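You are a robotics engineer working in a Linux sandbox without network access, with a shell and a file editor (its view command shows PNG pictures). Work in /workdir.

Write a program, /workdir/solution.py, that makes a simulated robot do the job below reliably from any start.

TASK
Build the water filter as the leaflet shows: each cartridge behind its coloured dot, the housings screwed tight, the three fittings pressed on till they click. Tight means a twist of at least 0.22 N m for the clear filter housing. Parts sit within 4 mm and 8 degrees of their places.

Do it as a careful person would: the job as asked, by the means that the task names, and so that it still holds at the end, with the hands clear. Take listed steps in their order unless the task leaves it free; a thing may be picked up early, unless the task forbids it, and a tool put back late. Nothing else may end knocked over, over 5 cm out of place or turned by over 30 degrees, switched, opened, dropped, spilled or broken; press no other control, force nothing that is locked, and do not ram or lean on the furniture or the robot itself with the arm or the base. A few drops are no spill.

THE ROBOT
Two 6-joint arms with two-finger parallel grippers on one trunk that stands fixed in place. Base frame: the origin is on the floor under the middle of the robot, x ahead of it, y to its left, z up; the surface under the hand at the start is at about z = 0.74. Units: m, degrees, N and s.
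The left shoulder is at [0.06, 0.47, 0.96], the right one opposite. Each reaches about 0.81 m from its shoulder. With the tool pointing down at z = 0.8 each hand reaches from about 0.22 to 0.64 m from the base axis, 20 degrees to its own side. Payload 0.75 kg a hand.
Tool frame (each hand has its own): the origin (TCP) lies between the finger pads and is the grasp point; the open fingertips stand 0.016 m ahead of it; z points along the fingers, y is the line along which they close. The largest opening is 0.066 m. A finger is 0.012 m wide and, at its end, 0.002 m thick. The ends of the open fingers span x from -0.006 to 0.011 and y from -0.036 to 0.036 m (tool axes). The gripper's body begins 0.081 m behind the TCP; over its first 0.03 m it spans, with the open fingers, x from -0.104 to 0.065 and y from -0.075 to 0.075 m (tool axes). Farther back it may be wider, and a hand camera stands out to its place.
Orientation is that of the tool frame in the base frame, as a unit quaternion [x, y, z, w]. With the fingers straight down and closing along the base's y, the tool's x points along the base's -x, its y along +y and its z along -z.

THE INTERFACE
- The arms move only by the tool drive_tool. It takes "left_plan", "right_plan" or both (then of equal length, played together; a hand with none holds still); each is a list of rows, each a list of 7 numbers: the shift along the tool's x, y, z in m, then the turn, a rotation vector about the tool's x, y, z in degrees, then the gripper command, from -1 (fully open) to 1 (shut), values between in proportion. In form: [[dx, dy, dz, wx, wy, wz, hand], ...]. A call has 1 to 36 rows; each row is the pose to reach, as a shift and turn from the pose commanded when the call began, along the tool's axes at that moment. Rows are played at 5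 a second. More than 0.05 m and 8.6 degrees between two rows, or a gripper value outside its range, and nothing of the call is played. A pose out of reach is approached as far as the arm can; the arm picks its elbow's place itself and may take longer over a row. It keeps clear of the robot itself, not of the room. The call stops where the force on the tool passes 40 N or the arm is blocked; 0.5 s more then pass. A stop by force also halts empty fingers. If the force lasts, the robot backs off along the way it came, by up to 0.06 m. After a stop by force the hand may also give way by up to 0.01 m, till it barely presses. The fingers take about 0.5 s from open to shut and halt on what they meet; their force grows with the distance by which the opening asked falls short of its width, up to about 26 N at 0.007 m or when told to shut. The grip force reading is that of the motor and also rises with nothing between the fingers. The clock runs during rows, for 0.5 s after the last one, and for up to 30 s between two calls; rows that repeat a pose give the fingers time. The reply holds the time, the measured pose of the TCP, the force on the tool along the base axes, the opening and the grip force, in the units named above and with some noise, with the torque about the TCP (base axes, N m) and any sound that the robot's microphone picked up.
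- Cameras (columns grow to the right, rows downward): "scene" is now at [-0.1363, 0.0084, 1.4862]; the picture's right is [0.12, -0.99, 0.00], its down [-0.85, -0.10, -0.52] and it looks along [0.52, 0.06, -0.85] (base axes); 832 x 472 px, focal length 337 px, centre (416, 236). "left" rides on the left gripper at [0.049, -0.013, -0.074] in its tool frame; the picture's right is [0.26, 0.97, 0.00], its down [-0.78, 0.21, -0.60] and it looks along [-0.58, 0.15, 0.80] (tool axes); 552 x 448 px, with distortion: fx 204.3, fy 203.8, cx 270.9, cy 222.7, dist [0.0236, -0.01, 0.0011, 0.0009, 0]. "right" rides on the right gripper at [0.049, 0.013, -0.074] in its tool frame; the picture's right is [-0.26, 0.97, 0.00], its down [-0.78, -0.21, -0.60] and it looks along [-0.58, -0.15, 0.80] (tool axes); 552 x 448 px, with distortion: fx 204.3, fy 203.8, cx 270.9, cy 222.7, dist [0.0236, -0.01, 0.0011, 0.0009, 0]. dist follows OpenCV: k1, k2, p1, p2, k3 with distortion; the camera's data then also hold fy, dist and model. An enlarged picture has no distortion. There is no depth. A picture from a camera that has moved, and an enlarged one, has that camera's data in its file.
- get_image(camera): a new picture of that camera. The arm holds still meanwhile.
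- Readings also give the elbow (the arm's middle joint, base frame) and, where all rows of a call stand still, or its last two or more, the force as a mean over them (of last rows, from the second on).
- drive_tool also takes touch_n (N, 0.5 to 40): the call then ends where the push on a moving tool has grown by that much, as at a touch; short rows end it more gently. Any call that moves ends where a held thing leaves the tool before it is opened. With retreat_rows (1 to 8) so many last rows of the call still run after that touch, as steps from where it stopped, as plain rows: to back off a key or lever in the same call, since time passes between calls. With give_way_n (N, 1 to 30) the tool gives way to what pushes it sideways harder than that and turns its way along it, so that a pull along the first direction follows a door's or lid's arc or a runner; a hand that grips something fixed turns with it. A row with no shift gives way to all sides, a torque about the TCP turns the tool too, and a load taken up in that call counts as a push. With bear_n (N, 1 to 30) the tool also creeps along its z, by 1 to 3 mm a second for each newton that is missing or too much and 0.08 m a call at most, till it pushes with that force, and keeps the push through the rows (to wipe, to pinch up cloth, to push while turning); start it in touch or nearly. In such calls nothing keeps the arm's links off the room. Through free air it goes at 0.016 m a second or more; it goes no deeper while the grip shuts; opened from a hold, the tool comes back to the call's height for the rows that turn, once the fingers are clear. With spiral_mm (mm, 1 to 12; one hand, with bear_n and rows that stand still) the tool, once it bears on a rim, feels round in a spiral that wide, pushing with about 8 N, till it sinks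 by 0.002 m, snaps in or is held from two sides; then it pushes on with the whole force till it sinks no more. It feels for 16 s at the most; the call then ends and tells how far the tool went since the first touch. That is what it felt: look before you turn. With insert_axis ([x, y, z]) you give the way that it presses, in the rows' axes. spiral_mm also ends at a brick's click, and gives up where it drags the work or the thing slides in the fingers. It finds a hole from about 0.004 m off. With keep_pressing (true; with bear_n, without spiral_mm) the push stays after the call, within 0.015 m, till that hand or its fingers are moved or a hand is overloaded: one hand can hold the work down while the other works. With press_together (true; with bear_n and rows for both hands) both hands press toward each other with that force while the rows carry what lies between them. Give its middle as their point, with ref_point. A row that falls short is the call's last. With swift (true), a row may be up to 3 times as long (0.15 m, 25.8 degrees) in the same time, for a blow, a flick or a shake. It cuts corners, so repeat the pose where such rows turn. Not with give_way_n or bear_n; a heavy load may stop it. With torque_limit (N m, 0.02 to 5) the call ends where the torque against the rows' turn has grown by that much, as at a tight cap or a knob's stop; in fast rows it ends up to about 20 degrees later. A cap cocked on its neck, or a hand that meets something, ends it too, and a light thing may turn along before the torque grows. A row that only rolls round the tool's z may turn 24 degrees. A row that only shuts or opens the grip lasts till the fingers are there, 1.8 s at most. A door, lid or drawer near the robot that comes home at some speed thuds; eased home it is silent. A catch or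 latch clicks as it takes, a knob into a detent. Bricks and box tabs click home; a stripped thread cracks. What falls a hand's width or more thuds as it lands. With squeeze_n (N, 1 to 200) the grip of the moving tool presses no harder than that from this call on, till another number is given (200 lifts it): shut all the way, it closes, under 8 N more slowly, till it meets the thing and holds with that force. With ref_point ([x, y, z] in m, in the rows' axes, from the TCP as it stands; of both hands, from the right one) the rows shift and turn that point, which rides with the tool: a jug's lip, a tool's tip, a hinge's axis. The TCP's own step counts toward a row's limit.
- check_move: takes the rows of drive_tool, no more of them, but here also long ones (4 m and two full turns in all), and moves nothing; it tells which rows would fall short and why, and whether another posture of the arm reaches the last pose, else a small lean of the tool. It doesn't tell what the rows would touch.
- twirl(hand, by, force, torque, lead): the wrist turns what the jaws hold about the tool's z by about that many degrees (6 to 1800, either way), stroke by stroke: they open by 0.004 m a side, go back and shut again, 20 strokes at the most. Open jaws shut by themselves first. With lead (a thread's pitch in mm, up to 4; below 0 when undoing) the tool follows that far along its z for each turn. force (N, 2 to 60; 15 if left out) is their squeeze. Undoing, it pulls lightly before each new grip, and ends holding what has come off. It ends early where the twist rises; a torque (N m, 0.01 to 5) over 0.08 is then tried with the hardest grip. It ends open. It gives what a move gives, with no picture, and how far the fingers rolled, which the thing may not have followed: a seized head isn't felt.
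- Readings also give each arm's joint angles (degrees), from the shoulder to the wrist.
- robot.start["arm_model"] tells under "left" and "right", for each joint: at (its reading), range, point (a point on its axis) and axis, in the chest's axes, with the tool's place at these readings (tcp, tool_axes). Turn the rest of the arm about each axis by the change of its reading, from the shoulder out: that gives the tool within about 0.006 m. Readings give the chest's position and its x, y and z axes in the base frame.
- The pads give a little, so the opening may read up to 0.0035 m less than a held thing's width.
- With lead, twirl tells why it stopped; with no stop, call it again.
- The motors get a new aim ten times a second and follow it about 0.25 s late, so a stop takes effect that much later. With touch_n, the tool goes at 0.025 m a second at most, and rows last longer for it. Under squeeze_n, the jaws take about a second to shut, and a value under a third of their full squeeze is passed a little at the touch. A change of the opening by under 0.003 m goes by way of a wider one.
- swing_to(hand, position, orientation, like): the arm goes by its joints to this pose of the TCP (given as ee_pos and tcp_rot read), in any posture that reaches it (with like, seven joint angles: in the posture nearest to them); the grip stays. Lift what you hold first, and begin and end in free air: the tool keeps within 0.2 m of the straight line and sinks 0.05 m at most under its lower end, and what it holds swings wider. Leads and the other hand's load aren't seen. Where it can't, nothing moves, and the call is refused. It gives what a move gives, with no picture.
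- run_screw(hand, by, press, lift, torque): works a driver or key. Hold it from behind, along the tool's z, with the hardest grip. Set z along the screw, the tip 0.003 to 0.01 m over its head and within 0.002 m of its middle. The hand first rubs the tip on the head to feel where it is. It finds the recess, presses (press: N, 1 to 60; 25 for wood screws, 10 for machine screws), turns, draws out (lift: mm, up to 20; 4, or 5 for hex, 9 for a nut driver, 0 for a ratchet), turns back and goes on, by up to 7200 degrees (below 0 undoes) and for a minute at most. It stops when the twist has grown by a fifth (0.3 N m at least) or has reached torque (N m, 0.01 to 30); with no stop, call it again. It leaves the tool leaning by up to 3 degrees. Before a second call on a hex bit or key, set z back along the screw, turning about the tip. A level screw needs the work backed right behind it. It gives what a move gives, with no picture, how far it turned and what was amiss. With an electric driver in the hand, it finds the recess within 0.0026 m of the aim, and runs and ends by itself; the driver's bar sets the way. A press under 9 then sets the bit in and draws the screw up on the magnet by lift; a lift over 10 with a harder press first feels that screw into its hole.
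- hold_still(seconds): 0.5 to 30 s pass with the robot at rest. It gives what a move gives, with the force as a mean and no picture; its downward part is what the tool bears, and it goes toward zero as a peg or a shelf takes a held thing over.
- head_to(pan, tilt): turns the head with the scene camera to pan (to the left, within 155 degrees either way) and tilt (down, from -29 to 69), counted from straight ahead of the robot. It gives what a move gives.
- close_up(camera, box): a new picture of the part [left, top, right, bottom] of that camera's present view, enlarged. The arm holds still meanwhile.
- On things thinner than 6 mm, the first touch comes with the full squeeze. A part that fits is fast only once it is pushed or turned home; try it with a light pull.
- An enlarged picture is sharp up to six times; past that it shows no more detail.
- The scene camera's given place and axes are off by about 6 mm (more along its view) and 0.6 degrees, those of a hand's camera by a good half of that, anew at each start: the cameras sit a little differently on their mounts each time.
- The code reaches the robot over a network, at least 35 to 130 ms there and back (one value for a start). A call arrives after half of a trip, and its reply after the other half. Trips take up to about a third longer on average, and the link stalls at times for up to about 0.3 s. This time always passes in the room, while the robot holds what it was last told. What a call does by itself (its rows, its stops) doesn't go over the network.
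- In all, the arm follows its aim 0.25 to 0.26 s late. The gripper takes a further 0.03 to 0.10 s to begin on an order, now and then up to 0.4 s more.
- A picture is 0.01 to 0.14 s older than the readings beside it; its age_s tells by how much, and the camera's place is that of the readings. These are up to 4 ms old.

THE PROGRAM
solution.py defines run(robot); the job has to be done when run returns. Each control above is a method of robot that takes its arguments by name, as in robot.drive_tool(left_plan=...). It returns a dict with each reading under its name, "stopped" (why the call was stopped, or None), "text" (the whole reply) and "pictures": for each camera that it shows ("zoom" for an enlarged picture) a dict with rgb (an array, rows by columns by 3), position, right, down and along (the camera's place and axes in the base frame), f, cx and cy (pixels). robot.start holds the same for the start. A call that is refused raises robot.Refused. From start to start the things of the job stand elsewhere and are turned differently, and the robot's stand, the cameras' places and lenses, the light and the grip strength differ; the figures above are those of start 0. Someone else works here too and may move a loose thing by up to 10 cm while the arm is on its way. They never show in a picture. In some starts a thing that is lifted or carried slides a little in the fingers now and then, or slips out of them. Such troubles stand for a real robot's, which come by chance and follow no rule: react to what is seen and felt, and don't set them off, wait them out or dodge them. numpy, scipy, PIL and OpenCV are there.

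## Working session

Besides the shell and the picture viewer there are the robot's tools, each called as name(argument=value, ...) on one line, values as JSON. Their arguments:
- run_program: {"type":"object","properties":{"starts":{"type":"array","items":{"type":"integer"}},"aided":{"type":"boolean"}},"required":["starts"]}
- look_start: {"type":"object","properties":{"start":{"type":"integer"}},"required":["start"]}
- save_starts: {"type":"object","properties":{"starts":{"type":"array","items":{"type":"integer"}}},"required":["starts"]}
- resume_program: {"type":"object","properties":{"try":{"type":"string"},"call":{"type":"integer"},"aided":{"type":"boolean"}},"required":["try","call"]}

Start 0 reads:
clock: 0.0
left_ee_pos: [0.3632, 0.2059, 1.0309]
left_tcp_rot: [0.002, 1.0, 0.006, -0.006]
left_force: [-0.1, 0.0, 0.3]
left_moment: [-0.04, 0.04, 0.02]
left_gripper_width: 0.0661
left_grip_force: 0.0
left_joint angles: [41.1, 9.0, 0.0, 84.1, 0.0, 87.9, 40.8]
left_elbow: [0.1404, 0.3978, 1.2456]
right_ee_pos: [0.3739, -0.1839, 1.0127]
right_tcp_rot: [-0.002, 1.0, -0.005, -0.006]
right_force: [0.1, -0.6, 0.6]
right_moment: [-0.04, -0.04, 0.0]
right_gripper_width: 0.066
right_grip_force: 0.0
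right_joint angles: [42.3, 13.7, 0.0, 81.0, 0.1, 86.2, 42.1]
right_elbow: [0.1574, -0.3831, 1.236]
chest position: [-0.0001, -0.0, 0.96]
chest axes: [[1.0, 0.0, 0.0], [0.0, 1.0, 0.0], [0.0, 0.0, 1.0]]
head pan, tilt: [6.8, 58.6]
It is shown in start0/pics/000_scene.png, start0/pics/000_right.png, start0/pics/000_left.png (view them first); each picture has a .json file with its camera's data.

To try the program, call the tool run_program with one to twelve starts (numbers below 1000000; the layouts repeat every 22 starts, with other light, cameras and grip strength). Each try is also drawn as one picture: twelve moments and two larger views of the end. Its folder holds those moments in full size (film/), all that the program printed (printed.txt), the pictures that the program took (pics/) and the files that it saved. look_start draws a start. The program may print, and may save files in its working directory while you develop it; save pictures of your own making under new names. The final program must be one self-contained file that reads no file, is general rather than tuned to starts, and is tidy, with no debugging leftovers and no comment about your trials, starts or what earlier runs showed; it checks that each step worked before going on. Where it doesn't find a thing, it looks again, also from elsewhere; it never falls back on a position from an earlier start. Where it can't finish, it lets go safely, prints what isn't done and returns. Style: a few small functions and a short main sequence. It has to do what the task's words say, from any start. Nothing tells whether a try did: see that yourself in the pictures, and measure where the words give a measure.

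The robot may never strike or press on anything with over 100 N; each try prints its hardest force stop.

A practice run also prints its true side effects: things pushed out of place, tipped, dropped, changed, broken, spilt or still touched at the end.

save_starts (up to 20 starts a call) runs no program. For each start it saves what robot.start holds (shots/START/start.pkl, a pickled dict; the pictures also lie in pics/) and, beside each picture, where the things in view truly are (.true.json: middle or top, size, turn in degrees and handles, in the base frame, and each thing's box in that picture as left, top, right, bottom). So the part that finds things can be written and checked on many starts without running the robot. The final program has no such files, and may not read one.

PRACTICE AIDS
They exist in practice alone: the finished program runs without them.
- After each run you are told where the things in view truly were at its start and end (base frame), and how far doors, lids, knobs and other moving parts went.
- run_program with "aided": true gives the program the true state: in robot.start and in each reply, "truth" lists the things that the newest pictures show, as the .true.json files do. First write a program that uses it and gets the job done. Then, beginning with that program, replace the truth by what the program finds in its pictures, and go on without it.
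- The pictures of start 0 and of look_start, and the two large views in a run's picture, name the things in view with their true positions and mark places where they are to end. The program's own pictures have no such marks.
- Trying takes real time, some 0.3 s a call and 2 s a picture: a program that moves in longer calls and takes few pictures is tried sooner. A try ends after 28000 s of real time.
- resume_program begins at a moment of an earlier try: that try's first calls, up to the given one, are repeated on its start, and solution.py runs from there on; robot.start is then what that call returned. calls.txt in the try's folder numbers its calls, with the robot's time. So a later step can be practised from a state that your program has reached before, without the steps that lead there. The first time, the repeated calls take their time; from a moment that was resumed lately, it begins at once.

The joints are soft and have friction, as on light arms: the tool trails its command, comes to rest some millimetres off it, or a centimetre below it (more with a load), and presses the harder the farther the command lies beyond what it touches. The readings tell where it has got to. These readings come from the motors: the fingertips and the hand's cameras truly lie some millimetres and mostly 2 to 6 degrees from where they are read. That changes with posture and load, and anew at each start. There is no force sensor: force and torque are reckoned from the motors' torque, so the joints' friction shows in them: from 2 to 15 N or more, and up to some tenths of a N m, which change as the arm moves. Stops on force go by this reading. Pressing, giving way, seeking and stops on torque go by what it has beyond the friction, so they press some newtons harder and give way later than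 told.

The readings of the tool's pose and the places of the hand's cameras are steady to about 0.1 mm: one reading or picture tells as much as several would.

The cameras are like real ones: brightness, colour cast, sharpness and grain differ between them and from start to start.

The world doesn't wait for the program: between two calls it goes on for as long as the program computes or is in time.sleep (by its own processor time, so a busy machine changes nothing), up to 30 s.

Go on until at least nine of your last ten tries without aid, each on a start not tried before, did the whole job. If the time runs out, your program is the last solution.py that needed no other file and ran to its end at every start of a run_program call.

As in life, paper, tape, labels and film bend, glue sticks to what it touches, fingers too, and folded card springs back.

```bash
cd /workdir; ls -laR . | head -50; cat start0/pics/*.json; nproc; free -g; python3 -c "import numpy, scipy, cv2, PIL; print(numpy.__version__, scipy.__version__, cv2.__version__, PIL.__version__)"; pip list 2>/dev/null
```

```text
.:
total 16
drwxr-xr-x  4 agent agent 4096 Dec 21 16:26 .
drwxr-xr-x 22 root  root  4096 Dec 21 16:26 ..
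drwxr-xr-x  2 agent agent 4096 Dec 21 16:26 pics
drwxr-xr-x  3 agent agent 4096 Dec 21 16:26 start0

./pics:
total 8
drwxr-xr-x 2 agent agent 4096 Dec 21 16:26 .
drwxr-xr-x 4 agent agent 4096 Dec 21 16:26 ..

./start0:
total 12
drwxr-xr-x 3 agent agent 4096 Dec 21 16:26 .
drwxr-xr-x 4 agent agent 4096 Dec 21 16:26 ..
drwxr-xr-x 2 agent agent 4096 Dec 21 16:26 pics

./start0/pics:
total 1244
drwxr-xr-x 2 agent agent   4096 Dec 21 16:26 .
drwxr-xr-x 3 agent agent   4096 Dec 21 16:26 ..
-rw-r--r-- 1 agent agent    273 Jan  1  1970 000_left.json
-rw-r--r-- 1 agent agent 338685 Jan  1  1970 000_left.png
-rw-r--r-- 1 agent agent    274 Jan  1  1970 000_right.json
-rw-r--r-- 1 agent agent 347334 Jan  1  1970 000_right.png
-rw-r--r-- 1 agent agent    197 Jan  1  1970 000_scene.json
-rw-r--r-- 1 agent agent 562374 Jan  1  1970 000_scene.png
{"position": [0.3163, 0.1916, 1.105], "right": [-0.2537, 0.9672, 0.0142], "down": [0.7823, 0.1965, 0.5911], "along": [0.5689, 0.1612, -0.8065], "f": 204.3, "cx": 270.9, "cy": 222.7, "fy": 203.8, "dist": [0.0236, -0.01, 0.0011, 0.0009, 0], "model": "radial", "age_s": 0.037}{"position": [0.3269, -0.1703, 1.0875], "right": [0.251, 0.968, -0.0123], "down": [0.7831, -0.1956, 0.5904], "along": [0.5691, -0.1578, -0.807], "f": 204.3, "cx": 270.9, "cy": 222.7, "fy": 203.8, "dist": [0.0236, -0.01, 0.0011, 0.0009, 0], "model": "radial", "age_s": 0.049}{"position": [-0.1363, 0.0084, 1.4862], "right": [0.1178, -0.993, 0.0], "down": [-0.848, -0.1006, -0.5204], "along": [0.5168, 0.0613, -0.8539], "f": 336.6, "cx": 416.0, "cy": 236.0, "age_s": 0.036}2
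               total        used        free      shared  buff/cache   available
Mem:               3           0           3           0           0           3
Swap:              0           0           0
2.3.5 1.16.1 4.12.0 12.3.0
```

View /workdir/start0/pics/000_scene.png

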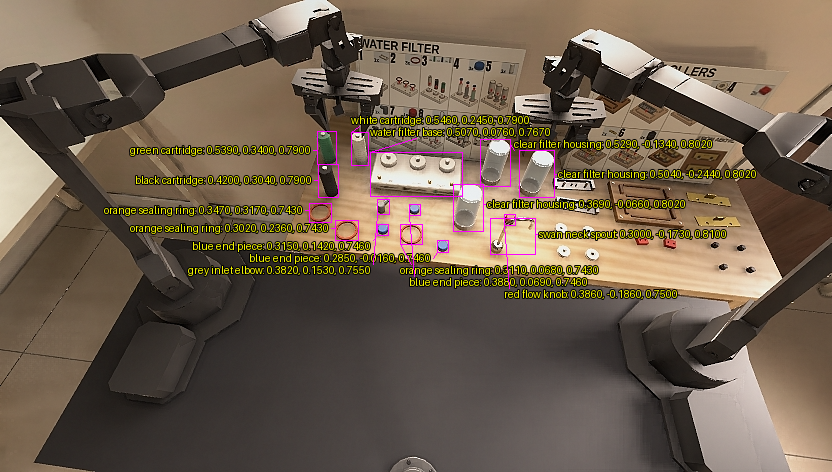

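View /workdir/start0/pics/000_right.png

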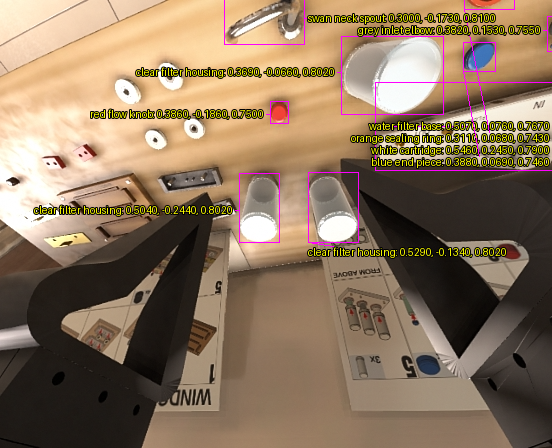

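View /workdir/start0/pics/000_left.png

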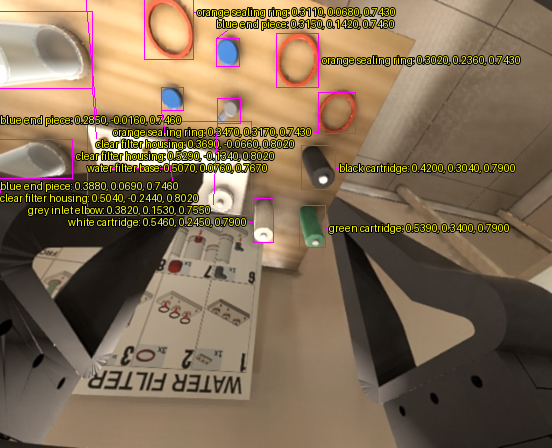

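```bash
cd /workdir; cat > solution.py <<'EOF'
import numpy as np, pickle
from PIL import Image
def run(robot):
    print({k:v for k,v in robot.start.items() if k not in('pictures',)})
    # move hands aside
    rows=lambda s:[[0.012*i,s*0.025*i,0,0,0,0,-1] for i in range(1,9)]
    r=robot.drive_tool(left_plan=rows(1),right_plan=rows(-1))
    print(r['text']); print(r.keys())
    r=robot.head_to(pan=5,tilt=40)
    print(r['text'])
    r=robot.get_image(camera='scene')
    print(r['text'])
    for b in ([330,120,560,280],[330,130,450,220],[430,130,550,220],[330,190,450,280],[430,190,550,280],[350,260,490,340]):
        r=robot.close_up(camera='scene',box=b)
        print(r['text'])
EOF
```

```text
(no output)
```

run_program(starts=[0], aided=true)

```text
start 0: the program ran to its end; ended at 4 s after 9 calls; force stops 0; side effects: none; picture: runs/001_start0/film.png
truly, at the start (base frame, m): water filter base middle [0.507, 0.076, 0.767], turned -89.0 degrees; orange sealing ring middle [0.347, 0.317, 0.743], turned 85.0 degrees; white cartridge middle [0.546, 0.245, 0.79], turned 0.0 degrees; blue end piece middle [0.315, 0.142, 0.746], turned 149.0 degrees; orange sealing ring middle [0.302, 0.236, 0.743], turned 93.0 degrees; black cartridge middle [0.42, 0.304, 0.79], turned 93.0 degrees; blue end piece middle [0.285, -0.016, 0.746], turned 125.0 degrees; orange sealing ring middle [0.311, 0.068, 0.743], turned 18.0 degrees; green cartridge middle [0.539, 0.34, 0.79], turned 69.0 degrees; blue end piece middle [0.388, 0.069, 0.746], turned 65.0 degrees; clear filter housing middle [0.529, -0.134, 0.802], turned -172.0 degrees; clear filter housing middle [0.504, -0.244, 0.802], turned 126.0 degrees; clear filter housing middle [0.369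, -0.066, 0.802], turned 66.0 degrees; grey inlet elbow middle [0.382, 0.153, 0.755], turned 144.0 degrees; red flow knob middle [0.386, -0.186, 0.75], turned -17.0 degrees; swan neck spout middle [0.3, -0.173, 0.81], turned -85.0 degrees
truly, at the end (base frame, m): water filter base middle [0.507, 0.076, 0.767], turned -89.0 degrees; orange sealing ring middle [0.347, 0.317, 0.743], turned 85.0 degrees; white cartridge middle [0.546, 0.245, 0.79], turned 0.0 degrees; blue end piece middle [0.315, 0.142, 0.746], turned 149.0 degrees; orange sealing ring middle [0.302, 0.236, 0.743], turned 93.0 degrees; black cartridge middle [0.42, 0.304, 0.79], turned 93.0 degrees; blue end piece middle [0.285, -0.016, 0.746], turned 125.0 degrees; orange sealing ring middle [0.311, 0.068, 0.743], turned 18.0 degrees; green cartridge middle [0.539, 0.34, 0.79], turned 69.0 degrees; blue end piece middle [0.388, 0.069, 0.746], turned 65.0 degrees; clear filter housing middle [0.529, -0.134, 0.802], turned -172.0 degrees; clear filter housing middle [0.504, -0.244, 0.802], turned 126.0 degrees; clear filter housing middle [0.369, -0.066, 0.802], turned 66.0 degrees; grey inlet elbow middle [0.382, 0.153, 0.755], turned 144.0 degrees; red flow knob middle [0.386, -0.186, 0.75], turned -17.0 degrees; swan neck spout middle [0.3, -0.173, 0.81], turned -85.0 degrees
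], 'tcp': [0.3739, -0.1837, 0.0527], 'tool_axes': [[-0.9999, -0.004, 0.0121], [-0.0042, 0.9999, -0.01], [-0.012, -0.0101, -0.9999]]}}}
clock: 2.3
left_ee_pos: [0.2694, 0.4045, 1.0344]
left_tcp_rot: [0.001, 1.0, 0.001, -0.004]
left_force: [2.6, -1.0, 1.2]
left_moment: [-0.04, -0.09, 0.03]
left_gripper_width: 0.0661
left_grip_force: 0.1
left_joint angles: [17.3, -26.1, 0.0, 120.2, 0.1, 86.4, 17.2]
left_elbow: [-0.0155, 0.494, 1.2549]
right_ee_pos: [0.2801, -0.3809, 1.0154]
right_tcp_rot: [-0.002, 1.0, -0.001, -0.004]
right_force: [2.4, 1.5, 1.4]
right_moment: [0.12, -0.06, -0.01]
right_gripper_width: 0.066
right_grip_force: 0.1
right_joint angles: [21.9, -22.0, 0.0, 120.7, 0.1, 81.8, 21.7]
right_elbow: [0.0091, -0.4922, 1.2618]
left joints allow a turn about the tool's z of: [190.0, -150.0]
right joints allow a turn about the tool's z of: [150.0, -190.0]
chest position: [-0.0001, -0.0, 0.96]
chest axes: [[1.0, 0.0, 0.0], [0.0, 1.0, 0.0], [0.0, 0.0, 1.0]]
head pan, tilt: [6.8, 58.6]
dict_keys(['stopped', 'text', 'clock', 'left_ee_pos', 'left_tcp_rot', 'left_force', 'left_moment', 'left_gripper_width', 'left_grip_force', 'left_joint angles', 'left_elbow', 'right_ee_pos', 'right_tcp_rot', 'right_force', 'right_moment', 'right_gripper_width', 'right_grip_force', 'right_joint angles', 'right_elbow', "left joints allow a turn about the tool's z of", "right joints allow a turn about the tool's z of", 'chest position', 'chest axes', 'head pan, tilt', 'truth', 'pictures'])
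clock: 3.6
left_ee_pos: [0.269, 0.4053, 1.0342]
left_tcp_rot: [0.001, 1.0, 0.001, -0.004]
left_force: [1.5, -1.0, 0.5]
left_moment: [-0.05, -0.05, 0.01]
left_gripper_width: 0.0661
left_grip_force: 0.0
left_joint angles: [17.1, -26.2, 0.0, 120.3, 0.1, 86.4, 17.0]
left_elbow: [-0.0149, 0.4923, 1.2582]
right_ee_pos: [0.2798, -0.3811, 1.0153]
right_tcp_rot: [-0.002, 1.0, -0.001, -0.004]
right_force: [2.0, 1.1, 0.7]
right_moment: [0.08, -0.08, -0.04]
right_gripper_width: 0.066
right_grip_force: 0.0
right_joint angles: [21.9, -22.1, 0.0, 120.8, 0.1, 81.8, 21.7]
right_elbow: [0.0091, -0.4922, 1.2618]
chest position: [-0.0001, -0.0, 0.96]
chest axes: [[1.0, 0.0, 0.0], [0.0, 1.0, 0.0], [0.0, 0.0, 1.0]]
head pan, tilt: [5.0, 39.9]
taken
2.95 times; it has an f, cx and cy of its own
5.24 times; it has an f, cx and cy of its own
5.24 times; it has an f, cx and cy of its own
5.24 times; it has an f, cx and cy of its own
5.24 times; it has an f, cx and cy of its own
5.90 times; it has an f, cx and cy of its own
```

save_starts(starts=[0,1,2,3,4,5,6,7,8,9,10,11,12,13,14,15,16,17,18,19])

```text
shots/0: start.pkl, pics/000_scene.true.json, pics/000_right.true.json, pics/000_left.true.json
shots/1: start.pkl, pics/000_scene.true.json, pics/000_right.true.json, pics/000_left.true.json
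shots/2: start.pkl, pics/000_scene.true.json, pics/000_right.true.json, pics/000_left.true.json
shots/3: start.pkl, pics/000_scene.true.json, pics/000_right.true.json, pics/000_left.true.json
shots/4: start.pkl, pics/000_scene.true.json, pics/000_right.true.json, pics/000_left.true.json
shots/5: start.pkl, pics/000_scene.true.json, pics/000_right.true.json, pics/000_left.true.json
shots/6: start.pkl, pics/000_scene.true.json, pics/000_right.true.json, pics/000_left.true.json
shots/7: start.pkl, pics/000_scene.true.json, pics/000_right.true.json, pics/000_left.true.json
shots/8: start.pkl, pics/000_scene.true.json, pics/000_right.true.json, pics/000_left.true.json
shots/9: start.pkl, pics/000_scene.true.json, pics/000_right.true.json, pics/000_left.true.json
shots/10: start.pkl, pics/000_scene.true.json, pics/000_right.true.json, pics/000_left.true.json
shots/11: start.pkl, pics/000_scene.true.json, pics/000_right.true.json, pics/000_left.true.json
shots/12: start.pkl, pics/000_scene.true.json, pics/000_right.true.json, pics/000_left.true.json
shots/13: start.pkl, pics/000_scene.true.json, pics/000_right.true.json, pics/000_left.true.json
shots/14: start.pkl, pics/000_scene.true.json, pics/000_right.true.json, pics/000_left.true.json
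shots/15: start.pkl, pics/000_scene.true.json, pics/000_right.true.json, pics/000_left.true.json
shots/16: start.pkl, pics/000_scene.true.json, pics/000_right.true.json, pics/000_left.true.json
shots/17: start.pkl, pics/000_scene.true.json, pics/000_right.true.json, pics/000_left.true.json
shots/18: start.pkl, pics/000_scene.true.json, pics/000_right.true.json, pics/000_left.true.json
shots/19: start.pkl, pics/000_scene.true.json, pics/000_right.true.json, pics/000_left.true.json
```

```bash
cd /workdir; ls -R runs/001_start0; cat runs/001_start0/printed.txt | head -c 7000; echo; cat shots/0/pics/000_scene.true.json
```

```text
runs/001_start0:
calls.txt
film
film.png
pics
printed.txt
solution.py

runs/001_start0/film:
00_0s.png
01_0s.png
02_0s.png
03_4s.png
04_4s.png
05_4s.png
06_4s.png
07_4s.png
08_4s.png
09_4s.png
10_4s.png
11_4s.png

runs/001_start0/pics:
000_left.json
000_left.png
000_right.json
000_right.png
000_scene.json
000_scene.png
003_scene.json
003_scene.png
004_zoom.json
004_zoom.png
005_zoom.json
005_zoom.png
006_zoom.json
006_zoom.png
007_zoom.json
007_zoom.png
008_zoom.json
008_zoom.png
009_zoom.json
009_zoom.png
{'stopped': None, 'text': 'clock: 0.0\nleft_ee_pos: [0.3632, 0.2059, 1.0309]\nleft_tcp_rot: [0.002, 1.0, 0.006, -0.006]\nleft_force: [-0.1, 0.0, 0.3]\nleft_moment: [-0.04, 0.04, 0.02]\nleft_gripper_width: 0.0661\nleft_grip_force: 0.0\nleft_joint angles: [41.1, 9.0, 0.0, 84.1, 0.0, 87.9, 40.8]\nleft_elbow: [0.1404, 0.3978, 1.2456]\nright_ee_pos: [0.3739, -0.1839, 1.0127]\nright_tcp_rot: [-0.002, 1.0, -0.005, -0.006]\nright_force: [0.1, -0.6, 0.6]\nright_moment: [-0.04, -0.04, 0.0]\nright_gripper_width: 0.066\nright_grip_force: 0.0\nright_joint angles: [42.3, 13.7, 0.0, 81.0, 0.1, 86.2, 42.1]\nright_elbow: [0.1574, -0.3831, 1.236]\nchest position: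 [-0.0001, -0.0, 0.96]\nchest axes: [[1.0, 0.0, 0.0], [0.0, 1.0, 0.0], [0.0, 0.0, 1.0]]\nhead pan, tilt: [6.8, 58.6]', 'clock': 0.0, 'left_ee_pos': [0.3632, 0.2059, 1.0309], 'left_tcp_rot': [0.002, 1.0, 0.006, -0.006], 'left_force': [-0.1, 0.0, 0.3], 'left_moment': [-0.04, 0.04, 0.02], 'left_gripper_width': 0.0661, 'left_grip_force': 0.0, 'left_joint angles': [41.1, 9.0, 0.0, 84.1, 0.0, 87.9, 40.8], 'left_elbow': [0.1404, 0.3978, 1.2456], 'right_ee_pos': [0.3739, -0.1839, 1.0127], 'right_tcp_rot': [-0.002, 1.0, -0.005, -0.006], 'right_force': [0.1, -0.6, 0.6], 'right_moment': [-0.04, -0.04, 0.0], 'right_gripper_width': 0.066, 'right_grip_force': 0.0, 'right_joint angles': [42.3, 13.7, 0.0, 81.0, 0.1, 86.2, 42.1], 'right_elbow': [0.1574, -0.3831, 1.236], 'chest position': [-0.0001, -0.0, 0.96], 'chest axes': [[1.0, 0.0, 0.0], [0.0, 1.0, 0.0], [0.0, 0.0, 1.0]], 'head pan, tilt': [6.8, 58.6], 'truth': [{'name': 'water filter base', 'centre': [0.507, 0.076, 0.767], 'size': [0.25, 0.12, 0.055], 'yaw': -89.0, 'tilt': 0, 'foot_top_z': [0.74, 0.795]}, {'name': 'orange sealing ring', 'centre': [0.347, 0.317, 0.743], 'size': [0.058, 0.058, 0.006], 'yaw': 85.0, 'tilt': 0, 'foot_top_z': [0.74, 0.746]}, {'name': 'white cartridge', 'centre': [0.546, 0.245, 0.79], 'size': [0.035, 0.035, 0.101], 'yaw': 0.0, 'tilt': 0, 'foot_top_z': [0.74, 0.841]}, {'name': 'blue end piece', 'centre': [0.315, 0.142, 0.746], 'size': [0.028, 0.028, 0.012], 'yaw': 149.0, 'tilt': 0, 'foot_top_z': [0.74, 0.752]}, {'name': 'orange sealing ring', 'centre': [0.302, 0.236, 0.743], 'size': [0.058, 0.058, 0.006], 'yaw': 93.0, 'tilt': 0, 'foot_top_z': [0.74, 0.746]}, {'name': 'black cartridge', 'centre': [0.42, 0.304, 0.79], 'size': [0.035, 0.035, 0.101], 'yaw': 93.0, 'tilt': 0, 'foot_top_z': [0.74, 0.841]}, {'name':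 'blue end piece', 'centre': [0.285, -0.016, 0.746], 'size': [0.028, 0.028, 0.012], 'yaw': 125.0, 'tilt': 0, 'foot_top_z': [0.74, 0.752]}, {'name': 'orange sealing ring', 'centre': [0.311, 0.068, 0.743], 'size': [0.058, 0.058, 0.006], 'yaw': 18.0, 'tilt': 0, 'foot_top_z': [0.74, 0.746]}, {'name': 'green cartridge', 'centre': [0.539, 0.34, 0.79], 'size': [0.035, 0.035, 0.101], 'yaw': 69.0, 'tilt': 0, 'foot_top_z': [0.74, 0.841]}, {'name': 'blue end piece', 'centre': [0.388, 0.069, 0.746], 'size': [0.028, 0.028, 0.012], 'yaw': 65.0, 'tilt': 0, 'foot_top_z': [0.74, 0.752]}, {'name': 'clear filter housing', 'centre': [0.529, -0.134, 0.802], 'size': [0.057, 0.057, 0.125], 'yaw': -172.0, 'tilt': 0, 'foot_top_z': [0.74, 0.865]}, {'name': 'clear filter housing', 'centre': [0.504, -0.244, 0.802], 'size': [0.057, 0.057, 0.125], 'yaw': 126.0, 'tilt': 0, 'foot_top_z': [0.74, 0.865]}, {'name': 'clear filter housing', 'centre': [0.369, -0.066, 0.802], 'size': [0.057, 0.057, 0.125], 'yaw': 66.0, 'tilt': 0, 'foot_top_z': [0.74, 0.865]}, {'name': 'grey inlet elbow', 'centre': [0.382, 0.153, 0.755], 'size': [0.036, 0.021, 0.03], 'yaw': 144.0, 'tilt': 0, 'foot_top_z': [0.74, 0.77]}, {'name': 'red flow knob', 'centre': [0.386, -0.186, 0.75], 'size': [0.025, 0.025, 0.02], 'yaw': -17.0, 'tilt': 0, 'foot_top_z': [0.74, 0.76]}, {'name': 'swan neck spout', 'centre': [0.3, -0.173, 0.81], 'size': [0.075, 0.03, 0.14], 'yaw': -85.0, 'tilt': 0, 'foot_top_z': [0.74, 0.88]}], 'arm_model': {'left': {'at': [41.06, 9.03, 0.0, 84.07, -0.03, 87.87, 40.83], 'range': [[-175.0, 175.0], [-104.0, 70.0], [0.0, 0.0], [2.0, 178.0], [-175.0, 175.0], [-105.0, 126.0], [-175.0, 175.0]], 'point': [[0.06, 0.47, -0.048], [0.06, 0.47, 0.0], [0.06, 0.47, 0.0], [0.1398, 0.4004, 0.2869], [0.2904, 0.2693, 0.2761], [0.3657, 0.2037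, 0.2707], [0.3644, 0.2049, 0.166]], 'axis': [[0.0, 0.0, -1.0], [0.6569, 0.754, 0.0], [0.0, 0.0, 0.0], [0.6569, 0.754, 0.0], [-0.7529, 0.6559, 0.0541], [0.6569, 0.754, 0.0005], [0.0125, -0.0115, 0.9999]], 'slides': [False, False, False, False, False, False, False], 'tcp': [0.3633, 0.206, 0.071], 'tool_axes': [[-0.9999, 0.0031, 0.0117], [0.0033, 0.9999, 0.0115], [-0.0117, 0.0115, -0.9999]]}, 'right': {'at': [42.34, 13.73, 0.0, 81.02, 0.07, 86.18, 42.06], 'range': [[-175.0, 175.0], [-104.0, 70.0], [0.0, 0.0], [2.0, 178.0], [-175.0, 175.0], [-105.0, 126.0], [-175.0, 175.0]], 'point': [[0.06, -0.47, -0.0481], [0.06, -0.47, 0.0], [0.06, -0.47, 0.0], [0.1554, -0.3831, 0.2773], [0.3027, -0.2488, 0.2607], [0.3764, -0.1817, 0.2524], [0.375, -0.1828, 0.1477]], 'axis': [[0.0, 0.0, 1.0], [-0.6735, 0.7392, 0.0], [0.0, 0.0, 0.0], [-0.6735, 0.7392, 0.0], [0.7366, 0.6712, -0.0829], [-0.6735, 0.7392, 0.0012], [-0.0128, -0.0101, -0.9999]], 'slides': [False, False, False, False, False, False, False], 'tcp': [0.3739, -0.1837, 0.0527], 'tool_axes': [[-0.9999, -0.004, 0.0121], [-0.0042, 0.9999, -0.01], [-0.012, -0.0101, -0.9999]]}}}
clock: 2.3
left_ee_pos: [0.2694, 0.4045, 1.0344]
left_tcp_rot: [0.001, 1.0, 0.001, -0.004]
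left_force: [2.6, -1.0, 1.2]
left_moment: [-0.04, -0.09, 0.03]
left_gripper_width: 0.0661
left_grip_force: 0.1
left_joint angles: [17.3, -26.1, 0.0, 120.2, 0.1, 86.4, 17.2]
left_elbow: [-0.0155, 0.494, 1.2549]
right_ee_pos: [0.2801, -0.3809, 1.0154]
right_tcp_rot: [-0.002, 1.0, -0.001, -0.004]
right_force: [2.4, 1.5, 1.4]
right_moment: [0.12, -0.06, -0.01]
right_gripper_width: 0.066
right_grip_force: 0.1
right_joint angles: [21.9, -22.0, 0.0, 120.7, 0.1, 81.8, 21.7]
right_elbow: [0.0091, -0.4922, 1.2618]
left joints allow a turn about the tool's z of: [190.0, -150.0]
right joints allow a turn about the tool's z of: [150.0, -190.0]
chest position: [-0.0001, -0.0, 0.96]
chest axes: [[1.0, 0.0, 0.0], [0.0, 1.0, 0.0], [0.0, 0.0, 1.0]]
head pan, tilt: [6.8, 58.6]
dict_keys(['stopped', 'text', 'clock', 'left_ee_pos', 'left_tcp_rot', 'left_force', 'left_moment', 'left_gripper_width', 'left_grip_force', 'left_joint angles', 'left_elbow', 'right_ee_pos', 'right_tcp_rot', 'right_force', 'right_moment', 'right_gripper_width', 'right_grip_force', 'right_joint angles', 'right_elbow', "left joints allow a turn about the tool's z of", "right joints allow a turn about the tool's z of", 'chest position', 'chest axes', 'head pan, tilt', 'truth', 'pictures'])
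clock: 3.6
left_ee_pos: [0.269, 0.4053, 1.0342]
left_tcp_rot: [0.001, 1.0, 0.001, -0.004]
left_force: [1.5, -1.0, 0.5]
left_moment: [-0.05, -0.05, 0.01]
left_gripper_width: 0.0661
left_grip_force: 0.0
left_joint angles: [17.1, -26.2, 0.0, 120.3, 0.1, 86.4, 17.
{"time_s": 0.0, "things": [{"name": "water filter base", "centre": [0.507, 0.076, 0.767], "size": [0.25, 0.12, 0.055], "yaw": -89.0, "tilt": 0, "foot_top_z": [0.74, 0.795], "box": [370, 152, 462, 196]}, {"name": "orange sealing ring", "centre": [0.347, 0.317, 0.743], "size": [0.058, 0.058, 0.006], "yaw": 85.0, "tilt": 0, "foot_top_z": [0.74, 0.746], "box": [309, 203, 331, 222]}, {"name": "white cartridge", "centre": [0.546, 0.245, 0.79], "size": [0.035, 0.035, 0.101], "yaw": 0.0, "tilt": 0, "foot_top_z": [0.74, 0.841], "box": [351, 132, 368, 165]}, {"name": "blue end piece", "centre": [0.315, 0.142, 0.746], "size": [0.028, 0.028, 0.012], "yaw": 149.0, "tilt": 0, "foot_top_z": [0.74, 0.752], "box": [377, 224, 388, 235]}, {"name": "orange sealing ring", "centre": [0.302, 0.236, 0.743], "size": [0.058, 0.058, 0.006], "yaw": 93.0, "tilt": 0, "foot_top_z": [0.74, 0.746], "box": [335, 220, 358, 240]}, {"name": "black cartridge", "centre": [0.42, 0.304, 0.79], "size": [0.035, 0.035, 0.101], "yaw": 93.0, "tilt": 0, "foot_top_z": [0.74, 0.841], "box": [318, 164, 338, 197]}, {"name": "blue end piece", "centre": [0.285, -0.016, 0.746], "size": [0.028, 0.028, 0.012], "yaw": 125.0, "tilt": 0, "foot_top_z": [0.74, 0.752], "box": [437, 240, 448, 252]}, {"name": "orange sealing ring", "centre": [0.311, 0.068, 0.743], "size": [0.058, 0.058, 0.006], "yaw": 18.0, "tilt": 0, "foot_top_z": [0.74, 0.746], "box": [400, 224, 422, 244]}, {"name": "green cartridge", "centre": [0.539, 0.34, 0.79], "size": [0.035, 0.035, 0.101], "yaw": 69.0,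 "tilt": 0, "foot_top_z": [0.74, 0.841], "box": [317, 131, 336, 164]}, {"name": "blue end piece", "centre": [0.388, 0.069, 0.746], "size": [0.028, 0.028, 0.012], "yaw": 65.0, "tilt": 0, "foot_top_z": [0.74, 0.752], "box": [409, 204, 420, 215]}, {"name": "clear filter housing", "centre": [0.529, -0.134, 0.802], "size": [0.057, 0.057, 0.125], "yaw": -172.0, "tilt": 0, "foot_top_z": [0.74, 0.865], "box": [480, 139, 510, 186]}, {"name": "clear filter housing", "centre": [0.504, -0.244, 0.802], "size": [0.057, 0.057, 0.125], "yaw": 126.0, "tilt": 0, "foot_top_z": [0.74, 0.865], "box": [519, 150, 554, 197]}, {"name": "clear filter housing", "centre": [0.369, -0.066, 0.802], "size": [0.057, 0.057, 0.125], "yaw": 66.0, "tilt": 0, "foot_top_z": [0.74, 0.865], "box": [453, 184, 483, 231]}, {"name": "grey inlet elbow", "centre": [0.382, 0.153, 0.755], "size": [0.036, 0.021, 0.03], "yaw": 144.0, "tilt": 0, "foot_top_z": [0.74, 0.77], "box": [377, 199, 389, 214]}, {"name": "red flow knob", "centre": [0.386, -0.186, 0.75], "size": [0.025, 0.025, 0.02], "yaw": -17.0, "tilt": 0, "foot_top_z": [0.74, 0.76], "box": [504, 214, 515, 225]}, {"name": "swan neck spout", "centre": [0.3, -0.173, 0.81], "size": [0.075, 0.03, 0.14], "yaw": -85.0, "tilt": 0, "foot_top_z": [0.74, 0.88], "box": [490, 218, 535, 254]}]}
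```

View /workdir/runs/001_start0/pics/003_scene.png

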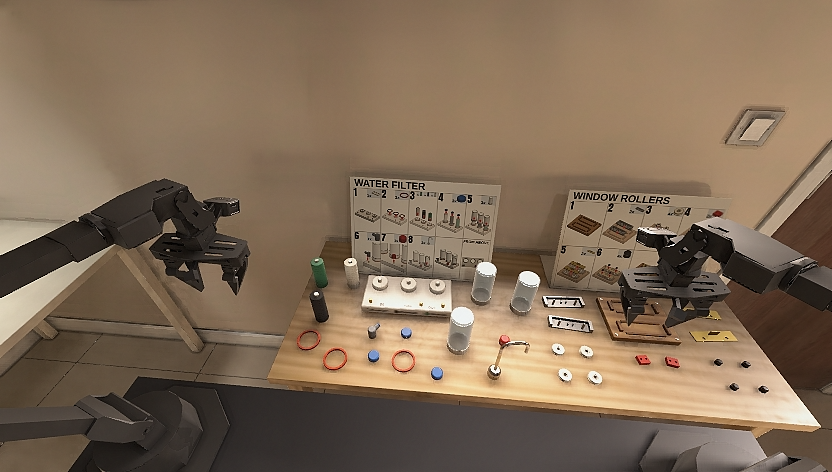

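View /workdir/runs/001_start0/pics/004_zoom.png

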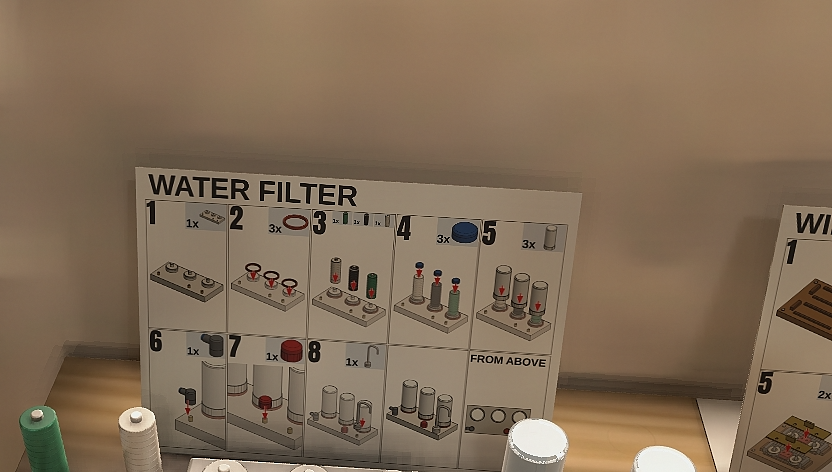

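View /workdir/runs/001_start0/pics/009_zoom.png

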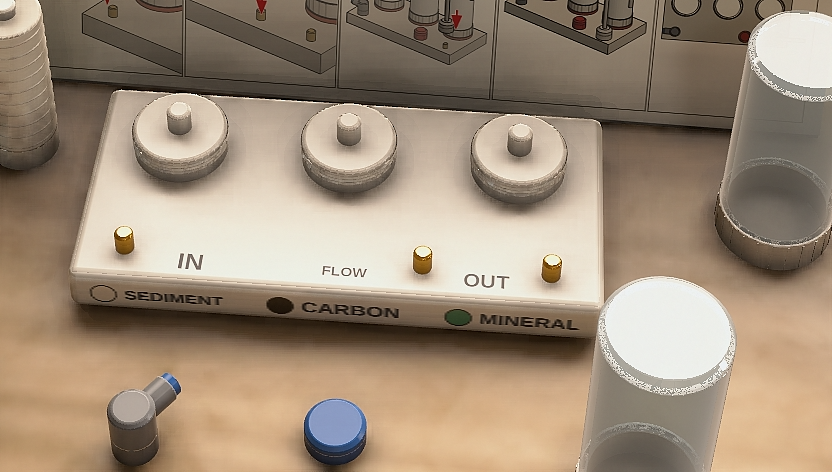

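```bash
cd /workdir; cat > solution.py <<'EOF'
import numpy as np, pickle
from PIL import Image
def run(robot):
    rows=lambda s:[[0.012*i,s*0.025*i,0,0,0,0,-1] for i in range(1,9)]
    r=robot.drive_tool(left_plan=rows(1),right_plan=rows(-1))
    r=robot.head_to(pan=5,tilt=40)
    for b in ([348,185,430,232],[420,185,502,232],[348,228,430,275],[420,232,502,279],[470,325,550,385],[290,250,380,330],[430,290,500,360],[350,315,450,385]):
        r=robot.close_up(camera='scene',box=b)
        print(r['text'])
EOF
python3 - <<'EOF'
import json,glob
from PIL import Image
ims=[Image.open(f'shots/{i}/pics/000_scene.png').crop((200,20,700,320)) for i in range(20)]
for k in range(2):
    W=Image.new('RGB',(1500,1200))
    for j,im in enumerate(ims[k*12:k*12+12]): W.paste(im,((j%3)*500,(j//3)*300))
    W.save(f'pics/all{k}.png')
import pickle
for i in range(20):
    t=json.load(open(f'shots/{i}/pics/000_scene.true.json'))['things']
    s=pickle.load(open(f'shots/{i}/start.pkl','rb'))
    print(i,len(t),s['head pan, tilt'],s['left_ee_pos'],s['right_ee_pos'],s['left_elbow'],s['chest position'])
    print('   ',' '.join('%s(%.2f,%.2f%s)'%(x['name'].split()[0][:3]+x['name'].split()[-1][:2],x['centre'][0],x['centre'][1],(',%d'%x['yaw'] if x['name'].split()[-1] in('base','elbow','spout','knob') else '')) for x in t), t[0]['foot_top_z'],t[0]['size'])
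EOF
```

```text
0 16 [6.8, 58.6] [0.3632, 0.2059, 1.0309] [0.3739, -0.1839, 1.0127] [0.1404, 0.3978, 1.2456] [-0.0001, -0.0, 0.96]
    watba(0.51,0.08,-89) orari(0.35,0.32) whica(0.55,0.24) blupi(0.32,0.14) orari(0.30,0.24) blaca(0.42,0.30) blupi(0.28,-0.02) orari(0.31,0.07) greca(0.54,0.34) blupi(0.39,0.07) cleho(0.53,-0.13) cleho(0.50,-0.24) cleho(0.37,-0.07) greel(0.38,0.15,144) redkn(0.39,-0.19,-17) swasp(0.30,-0.17,-85) [0.74, 0.795] [0.25, 0.12, 0.055]
1 16 [-9.5, 59.2] [0.3436, 0.0797, 1.0338] [0.3629, -0.2058, 1.0501] [0.1685, 0.3197, 1.2051] [0.0, -0.0001, 0.9601]
    watba(0.49,-0.04,-90) orari(0.30,0.23) whica(0.51,0.13) blupi(0.38,0.08) orari(0.30,0.09) blaca(0.42,0.24) blupi(0.41,0.16) orari(0.29,0.00) greca(0.49,0.21) blupi(0.36,-0.16) cleho(0.52,-0.26) cleho(0.32,-0.27) cleho(0.43,-0.25) greel(0.37,0.02,147) redkn(0.33,-0.10,0) swasp(0.65,-0.32,129) [0.74, 0.795] [0.25, 0.12, 0.055]
2 16 [-3.5, 48.6] [0.3145, 0.1612, 1.0371] [0.3336, -0.1145, 1.0396] [0.127, 0.3926, 1.2492] [0.0001, -0.0, 0.9599]
    watba(0.53,0.03,-90) orari(0.36,0.27) whica(0.58,0.22) blupi(0.52,0.20) orari(0.40,0.18) blaca(0.46,0.29) blupi(0.57,0.29) orari(0.37,0.09) greca(0.69,0.28) blupi(0.43,-0.01) cleho(0.52,-0.17) cleho(0.61,-0.31) cleho(0.38,-0.18) greel(0.36,-0.11,-75) redkn(0.33,-0.26,149) swasp(0.35,-0.00,119) [0.74, 0.795] [0.25, 0.12, 0.055]
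3 16 [2.6, 51.6] [0.3481, 0.0554, 1.0184] [0.4658, -0.3541, 1.0174] [0.1781, 0.2957, 1.181] [-0.0001, -0.0, 0.9599]
    watba(0.58,-0.14,-92) orari(0.39,0.12) whica(0.61,0.06) blupi(0.54,0.03) orari(0.45,0.03) blaca(0.50,0.11) orari(0.40,-0.08) greca(0.64,0.13) blupi(0.46,-0.04) cleho(0.58,-0.31) cleho(0.62,-0.43) cleho(0.46,-0.25) greel(0.36,0.06,157) redkn(0.40,-0.17,-67) swasp(0.43,-0.35,8) nylwh(0.47,-0.52) [0.74, 0.795] [0.25, 0.12, 0.055]
4 16 [-8.5, 51.9] [0.3926, 0.1385, 0.9604] [0.3229, -0.1418, 1.0324] [0.183, 0.3445, 1.2093] [0.0002, -0.0, 0.9601]
    watba(0.51,0.04,-89) orari(0.34,0.33) whica(0.49,0.28) blupi(0.39,0.24) orari(0.30,0.23) blaca(0.43,0.35) blupi(0.28,-0.04) orari(0.33,0.11) greca(0.52,0.34) blupi(0.35,-0.23) cleho(0.53,-0.13) cleho(0.51,-0.24) cleho(0.37,-0.12) greel(0.35,0.03,-131) redkn(0.40,0.14,81) swasp(0.29,-0.14,-92) [0.74, 0.795] [0.25, 0.12, 0.055]
5 16 [6.0, 43.6] [0.3401, 0.0916, 1.0285] [0.3243, -0.1386, 1.0041] [0.1662, 0.3278, 1.2107] [-0.0001, 0.0, 0.9599]
    watba(0.55,0.01,-90) orari(0.65,0.29) whica(0.58,0.22) blupi(0.33,0.12) orari(0.43,-0.07) blaca(0.39,0.15) blupi(0.33,0.25) orari(0.33,-0.09) greca(0.58,0.28) blupi(0.50,-0.19) cleho(0.57,-0.17) cleho(0.58,-0.28) cleho(0.43,-0.16) greel(0.42,0.04,-98) redkn(0.44,0.10,13) swasp(0.44,-0.28,-23) [0.74, 0.795] [0.25, 0.12, 0.055]
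6 16 [-8.7, 59.7] [0.3453, 0.0688, 1.0311] [0.3155, -0.1588, 1.0664] [0.1773, 0.309, 1.192] [-0.0003, -0.0, 0.96]
    watba(0.49,-0.02,-89) orari(0.30,0.22) whica(0.50,0.15) blupi(0.37,0.18) orari(0.30,0.11) blaca(0.44,0.17) blupi(0.39,0.05) orari(0.31,0.02) greca(0.47,0.23) blupi(0.46,-0.18) cleho(0.53,-0.27) cleho(0.41,-0.30) cleho(0.37,-0.20) greel(0.30,-0.12,161) redkn(0.38,-0.07,160) swasp(0.31,-0.23,97) [0.74, 0.795] [0.25, 0.12, 0.055]
7 16 [-6.4, 49.5] [0.3434, 0.0783, 1.0299] [0.306, -0.176, 1.0692] [0.1729, 0.3173, 1.2022] [-0.0, 0.0, 0.9601]
    watba(0.45,-0.01,-89) orari(0.36,0.24) whica(0.44,0.19) blupi(0.23,-0.01) orari(0.27,0.27) blaca(0.37,0.17) blupi(0.25,0.05) orari(0.25,0.13) greca(0.43,0.28) blupi(0.34,-0.02) cleho(0.48,-0.20) cleho(0.45,-0.30) cleho(0.31,-0.09) greel(0.38,-0.29,-151) redkn(0.31,-0.28,-115) swasp(0.26,-0.22,-95) [0.74, 0.795] [0.25, 0.12, 0.055]
8 16 [-11.6, 43.9] [0.2877, 0.0174, 1.0514] [0.3248, -0.3487, 1.0364] [0.1591, 0.272, 1.1707] [-0.0001, 0.0, 0.9599]
    watba(0.50,-0.13,-89) orari(0.34,0.11) whica(0.50,0.05) blupi(0.41,0.03) orari(0.33,0.03) blaca(0.44,0.13) blupi(0.40,-0.08) orari(0.32,-0.09) greca(0.61,0.11) blupi(0.40,-0.18) cleho(0.52,-0.33) cleho(0.41,-0.41) cleho(0.40,-0.32) greel(0.33,-0.20,-73) redkn(0.28,-0.21,-16) swasp(0.31,-0.40,131) [0.74, 0.795] [0.25, 0.12, 0.055]
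9 16 [2.4, 43.1] [0.278, 0.0782, 1.0552] [0.3651, -0.2004, 1.0127] [0.1366, 0.336, 1.2241] [-0.0, 0.0002, 0.9601]
    watba(0.55,-0.04,-89) orari(0.36,0.23) whica(0.53,0.15) blupi(0.53,0.23) orari(0.38,0.13) blaca(0.45,0.22) blupi(0.44,0.05) orari(0.35,0.02) greca(0.59,0.25) blupi(0.42,-0.04) cleho(0.57,-0.23) cleho(0.56,-0.33) cleho(0.47,-0.24) greel(0.41,-0.30,84) redkn(0.46,-0.35,86) swasp(0.36,-0.14,-55) [0.74, 0.795] [0.25, 0.12, 0.055]
10 16 [-4.9, 56.7] [0.3507, 0.0252, 0.9593] [0.4237, -0.3672, 1.0215] [0.19, 0.272, 1.1571] [-0.0, 0.0001, 0.96]
    watba(0.49,-0.09,-90) orari(0.64,0.18) whica(0.54,0.07) blupi(0.40,0.11) orari(0.32,0.17) blaca(0.35,0.07) blupi(0.48,0.10) orari(0.30,-0.02) greca(0.53,0.18) blupi(0.45,-0.26) cleho(0.53,-0.30) cleho(0.40,-0.34) cleho(0.33,-0.25) greel(0.33,-0.13,108) redkn(0.37,-0.06,-3) swasp(0.30,-0.34,-34) [0.74, 0.795] [0.25, 0.12, 0.055]
11 16 [-15.9, 59.0] [0.2878, 0.0157, 1.0489] [0.3401, -0.3432, 1.0055] [0.1588, 0.2695, 1.1717] [0.0, 0.0002, 0.96]
    watba(0.49,-0.09,-89) orari(0.32,0.18) whica(0.51,0.09) blupi(0.42,0.10) orari(0.26,0.02) blaca(0.40,0.16) blupi(0.33,0.09) orari(0.36,0.02) greca(0.47,0.18) blupi(0.28,-0.23) cleho(0.52,-0.28) cleho(0.34,-0.36) cleho(0.35,-0.23) greel(0.28,-0.06,55) redkn(0.31,-0.16,157) swasp(0.44,-0.36,104) [0.74, 0.795] [0.25, 0.12, 0.055]
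12 16 [1.6, 58.5] [0.2792, 0.0733, 1.0563] [0.3186, -0.1513, 1.0573] [0.1369, 0.3327, 1.2231] [-0.0001, -0.0, 0.9598]
    watba(0.49,0.01,-90) orari(0.30,0.27) whica(0.52,0.17) blupi(0.31,0.08) orari(0.35,0.19) blaca(0.39,0.27) blupi(0.43,0.17) orari(0.27,-0.14) greca(0.59,0.27) blupi(0.38,-0.06) cleho(0.53,-0.17) cleho(0.56,-0.28) cleho(0.38,-0.15) greel(0.32,-0.05,4) redkn(0.42,-0.22,151) swasp(0.30,-0.26,-141) [0.74, 0.795] [0.25, 0.12, 0.055]
13 16 [11.5, 59.5] [0.3416, 0.0864, 1.0374] [0.2991, -0.1882, 1.0807] [0.1663, 0.323, 1.2048] [-0.0001, -0.0, 0.9599]
    watba(0.48,-0.04,-90) orari(0.31,0.20) whica(0.50,0.14) blupi(0.39,0.16) orari(0.32,0.12) blaca(0.40,0.22) blupi(0.58,0.26) orari(0.31,-0.02) greca(0.47,0.20) blupi(0.39,-0.12) cleho(0.53,-0.25) cleho(0.41,-0.33) cleho(0.37,-0.20) greel(0.27,-0.12,75) redkn(0.39,0.11,169) swasp(0.30,-0.22,-95) [0.74, 0.795] [0.25, 0.12, 0.055]
14 16 [3.6, 47.3] [0.4494, 0.2849, 0.9842] [0.3222, -0.1426, 1.0394] [0.1859, 0.41, 1.2317] [0.0002, 0.0001, 0.9601]
    watba(0.50,0.05,-91) orari(0.32,0.38) whica(0.53,0.26) blupi(0.41,0.21) orari(0.33,0.23) blaca(0.45,0.34) blupi(0.37,0.13) orari(0.27,0.09) greca(0.52,0.34) blupi(0.38,0.00) cleho(0.53,-0.16) cleho(0.41,-0.21) cleho(0.38,-0.12) greel(0.40,0.27,-139) redkn(0.34,0.05,33) swasp(0.29,-0.14,63) [0.74, 0.795] [0.25, 0.12, 0.055]
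15 16 [-18.0, 60.7] [0.3241, 0.1396, 1.0525] [0.3798, -0.1716, 0.9946] [0.1415, 0.3714, 1.2372] [-0.0001, -0.0001, 0.96]
    watba(0.49,-0.04,-90) orari(0.28,0.22) whica(0.52,0.12) blupi(0.44,0.17) orari(0.30,0.11) blaca(0.37,0.23) blupi(0.66,0.23) orari(0.31,0.02) greca(0.50,0.20) blupi(0.26,-0.15) cleho(0.54,-0.25) cleho(0.38,-0.29) cleho(0.34,-0.16) greel(0.34,-0.06,-47) redkn(0.29,-0.30,-79) swasp(0.39,0.02,-72) [0.74, 0.795] [0.25, 0.12, 0.055]
16 16 [-8.5, 46.6] [0.3559, 0.2185, 1.0598] [0.3287, -0.1272, 1.0008] [0.1294, 0.4117, 1.2523] [0.0001, 0.0, 0.96]
    watba(0.52,0.01,-89) orari(0.42,0.27) whica(0.47,0.19) blupi(0.53,0.18) orari(0.37,0.16) blaca(0.50,0.26) blupi(0.59,0.20) orari(0.38,0.00) greca(0.65,0.27) blupi(0.36,0.07) cleho(0.57,-0.20) cleho(0.52,-0.29) cleho(0.44,-0.17) greel(0.41,-0.24,-45) redkn(0.32,-0.25,104) swasp(0.34,-0.13,-37) [0.74, 0.795] [0.25, 0.12, 0.055]
17 16 [-11.1, 44.7] [0.2842, 0.0491, 1.0451] [0.3775, -0.2811, 1.0096] [0.1425, 0.3069, 1.2067] [0.0, -0.0, 0.96]
    watba(0.60,-0.09,-90) orari(0.40,0.17) whica(0.57,0.09) blupi(0.44,-0.15) orari(0.42,0.07) blaca(0.51,0.11) orari(0.40,-0.03) greca(0.60,0.16) blupi(0.36,-0.15) cleho(0.63,-0.28) cleho(0.54,-0.37) cleho(0.53,-0.27) greel(0.49,-0.01,-112) redkn(0.41,-0.38,32) swasp(0.42,-0.30,37) nylwh(0.41,-0.47) [0.74, 0.795] [0.25, 0.12, 0.055]
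18 16 [-1.1, 57.8] [0.2599, 0.1267, 1.0837] [0.3831, -0.1634, 0.983] [0.1106, 0.3825, 1.2473] [-0.0001, -0.0001, 0.96]
    watba(0.54,0.03,-91) orari(0.36,0.28) whica(0.55,0.20) blupi(0.72,0.28) orari(0.46,0.20) blaca(0.45,0.28) blupi(0.39,0.01) orari(0.36,0.10) greca(0.57,0.27) blupi(0.43,-0.16) cleho(0.57,-0.17) cleho(0.57,-0.29) cleho(0.41,-0.07) greel(0.34,0.00,-26) redkn(0.40,-0.23,-155) swasp(0.48,-0.23,-33) [0.74, 0.795] [0.25, 0.12, 0.055]
19 16 [-10.9, 47.0] [0.3416, 0.0839, 0.98] [0.4204, -0.3551, 1.0549] [0.1671, 0.3229, 1.2057] [-0.0, 0.0, 0.9599]
    watba(0.49,-0.04,-90) orari(0.33,0.21) whica(0.47,0.14) blupi(0.40,0.13) orari(0.33,0.11) blaca(0.44,0.23) blupi(0.39,0.01) orari(0.29,0.03) greca(0.56,0.23) blupi(0.28,-0.23) cleho(0.51,-0.22) cleho(0.37,-0.29) cleho(0.35,-0.19) greel(0.31,-0.06,-46) redkn(0.37,-0.09,-68) swasp(0.28,-0.34,127) [0.74, 0.795] [0.25, 0.12, 0.055]
```

run_program(starts=[0])

```text
start 0: the program ran to its end; ended at 4 s after 10 calls; force stops 0; side effects: none; picture: runs/003_start0/film.png
truly, at the start (base frame, m): water filter base middle [0.507, 0.076, 0.767], turned -89.0 degrees; orange sealing ring middle [0.347, 0.317, 0.743], turned 85.0 degrees; white cartridge middle [0.546, 0.245, 0.79], turned 0.0 degrees; blue end piece middle [0.315, 0.142, 0.746], turned 149.0 degrees; orange sealing ring middle [0.302, 0.236, 0.743], turned 93.0 degrees; black cartridge middle [0.42, 0.304, 0.79], turned 93.0 degrees; blue end piece middle [0.285, -0.016, 0.746], turned 125.0 degrees; orange sealing ring middle [0.311, 0.068, 0.743], turned 18.0 degrees; green cartridge middle [0.539, 0.34, 0.79], turned 69.0 degrees; blue end piece middle [0.388, 0.069, 0.746], turned 65.0 degrees; clear filter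 housing middle [0.529, -0.134, 0.802], turned -172.0 degrees; clear filter housing middle [0.504, -0.244, 0.802], turned 126.0 degrees; clear filter housing middle [0.369, -0.066, 0.802], turned 66.0 degrees; grey inlet elbow middle [0.382, 0.153, 0.755], turned 144.0 degrees; red flow knob middle [0.386, -0.186, 0.75], turned -17.0 degrees; swan neck spout middle [0.3, -0.173, 0.81], turned -85.0 degrees
truly, at the end (base frame, m): water filter base middle [0.507, 0.076, 0.767], turned -89.0 degrees; orange sealing ring middle [0.347, 0.317, 0.743], turned 85.0 degrees; white cartridge middle [0.546, 0.245, 0.79], turned 0.0 degrees; blue end piece middle [0.315, 0.142, 0.746], turned 149.0 degrees; orange sealing ring middle [0.302, 0.236, 0.743], turned 93.0 degrees; black cartridge middle [0.42, 0.304, 0.79], turned 93.0 degrees; blue end piece middle [0.285, -0.016, 0.746], turned 125.0 degrees; orange sealing ring middle [0.311, 0.068, 0.743], turned 18.0 degrees; green cartridge middle [0.539, 0.34, 0.79], turned 69.0 degrees; blue end piece middle [0.388, 0.069, 0.746], turned 65.0 degrees; clear filter housing middle [0.529, -0.134, 0.802], turned -172.0 degrees; clear filter housing middle [0.504, -0.244, 0.802], turned 126.0 degrees; clear filter housing middle [0.369, -0.066, 0.802], turned 66.0 degrees; grey inlet elbow middle [0.382, 0.153, 0.755], turned 144.0 degrees; red flow knob middle [0.386, -0.186, 0.75], turned -17.0 degrees; swan neck spout middle [0.3, -0.173, 0.81], turned -85.0 degrees
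10.04 times; it has an f, cx and cy of its own
10.04 times; it has an f, cx and cy of its own
10.04 times; it has an f, cx and cy of its own
10.04 times; it has an f, cx and cy of its own
7.87 times; it has an f, cx and cy of its own
5.90 times; it has an f, cx and cy of its own
6.74 times; it has an f, cx and cy of its own
6.74 times; it has an f, cx and cy of its own
```

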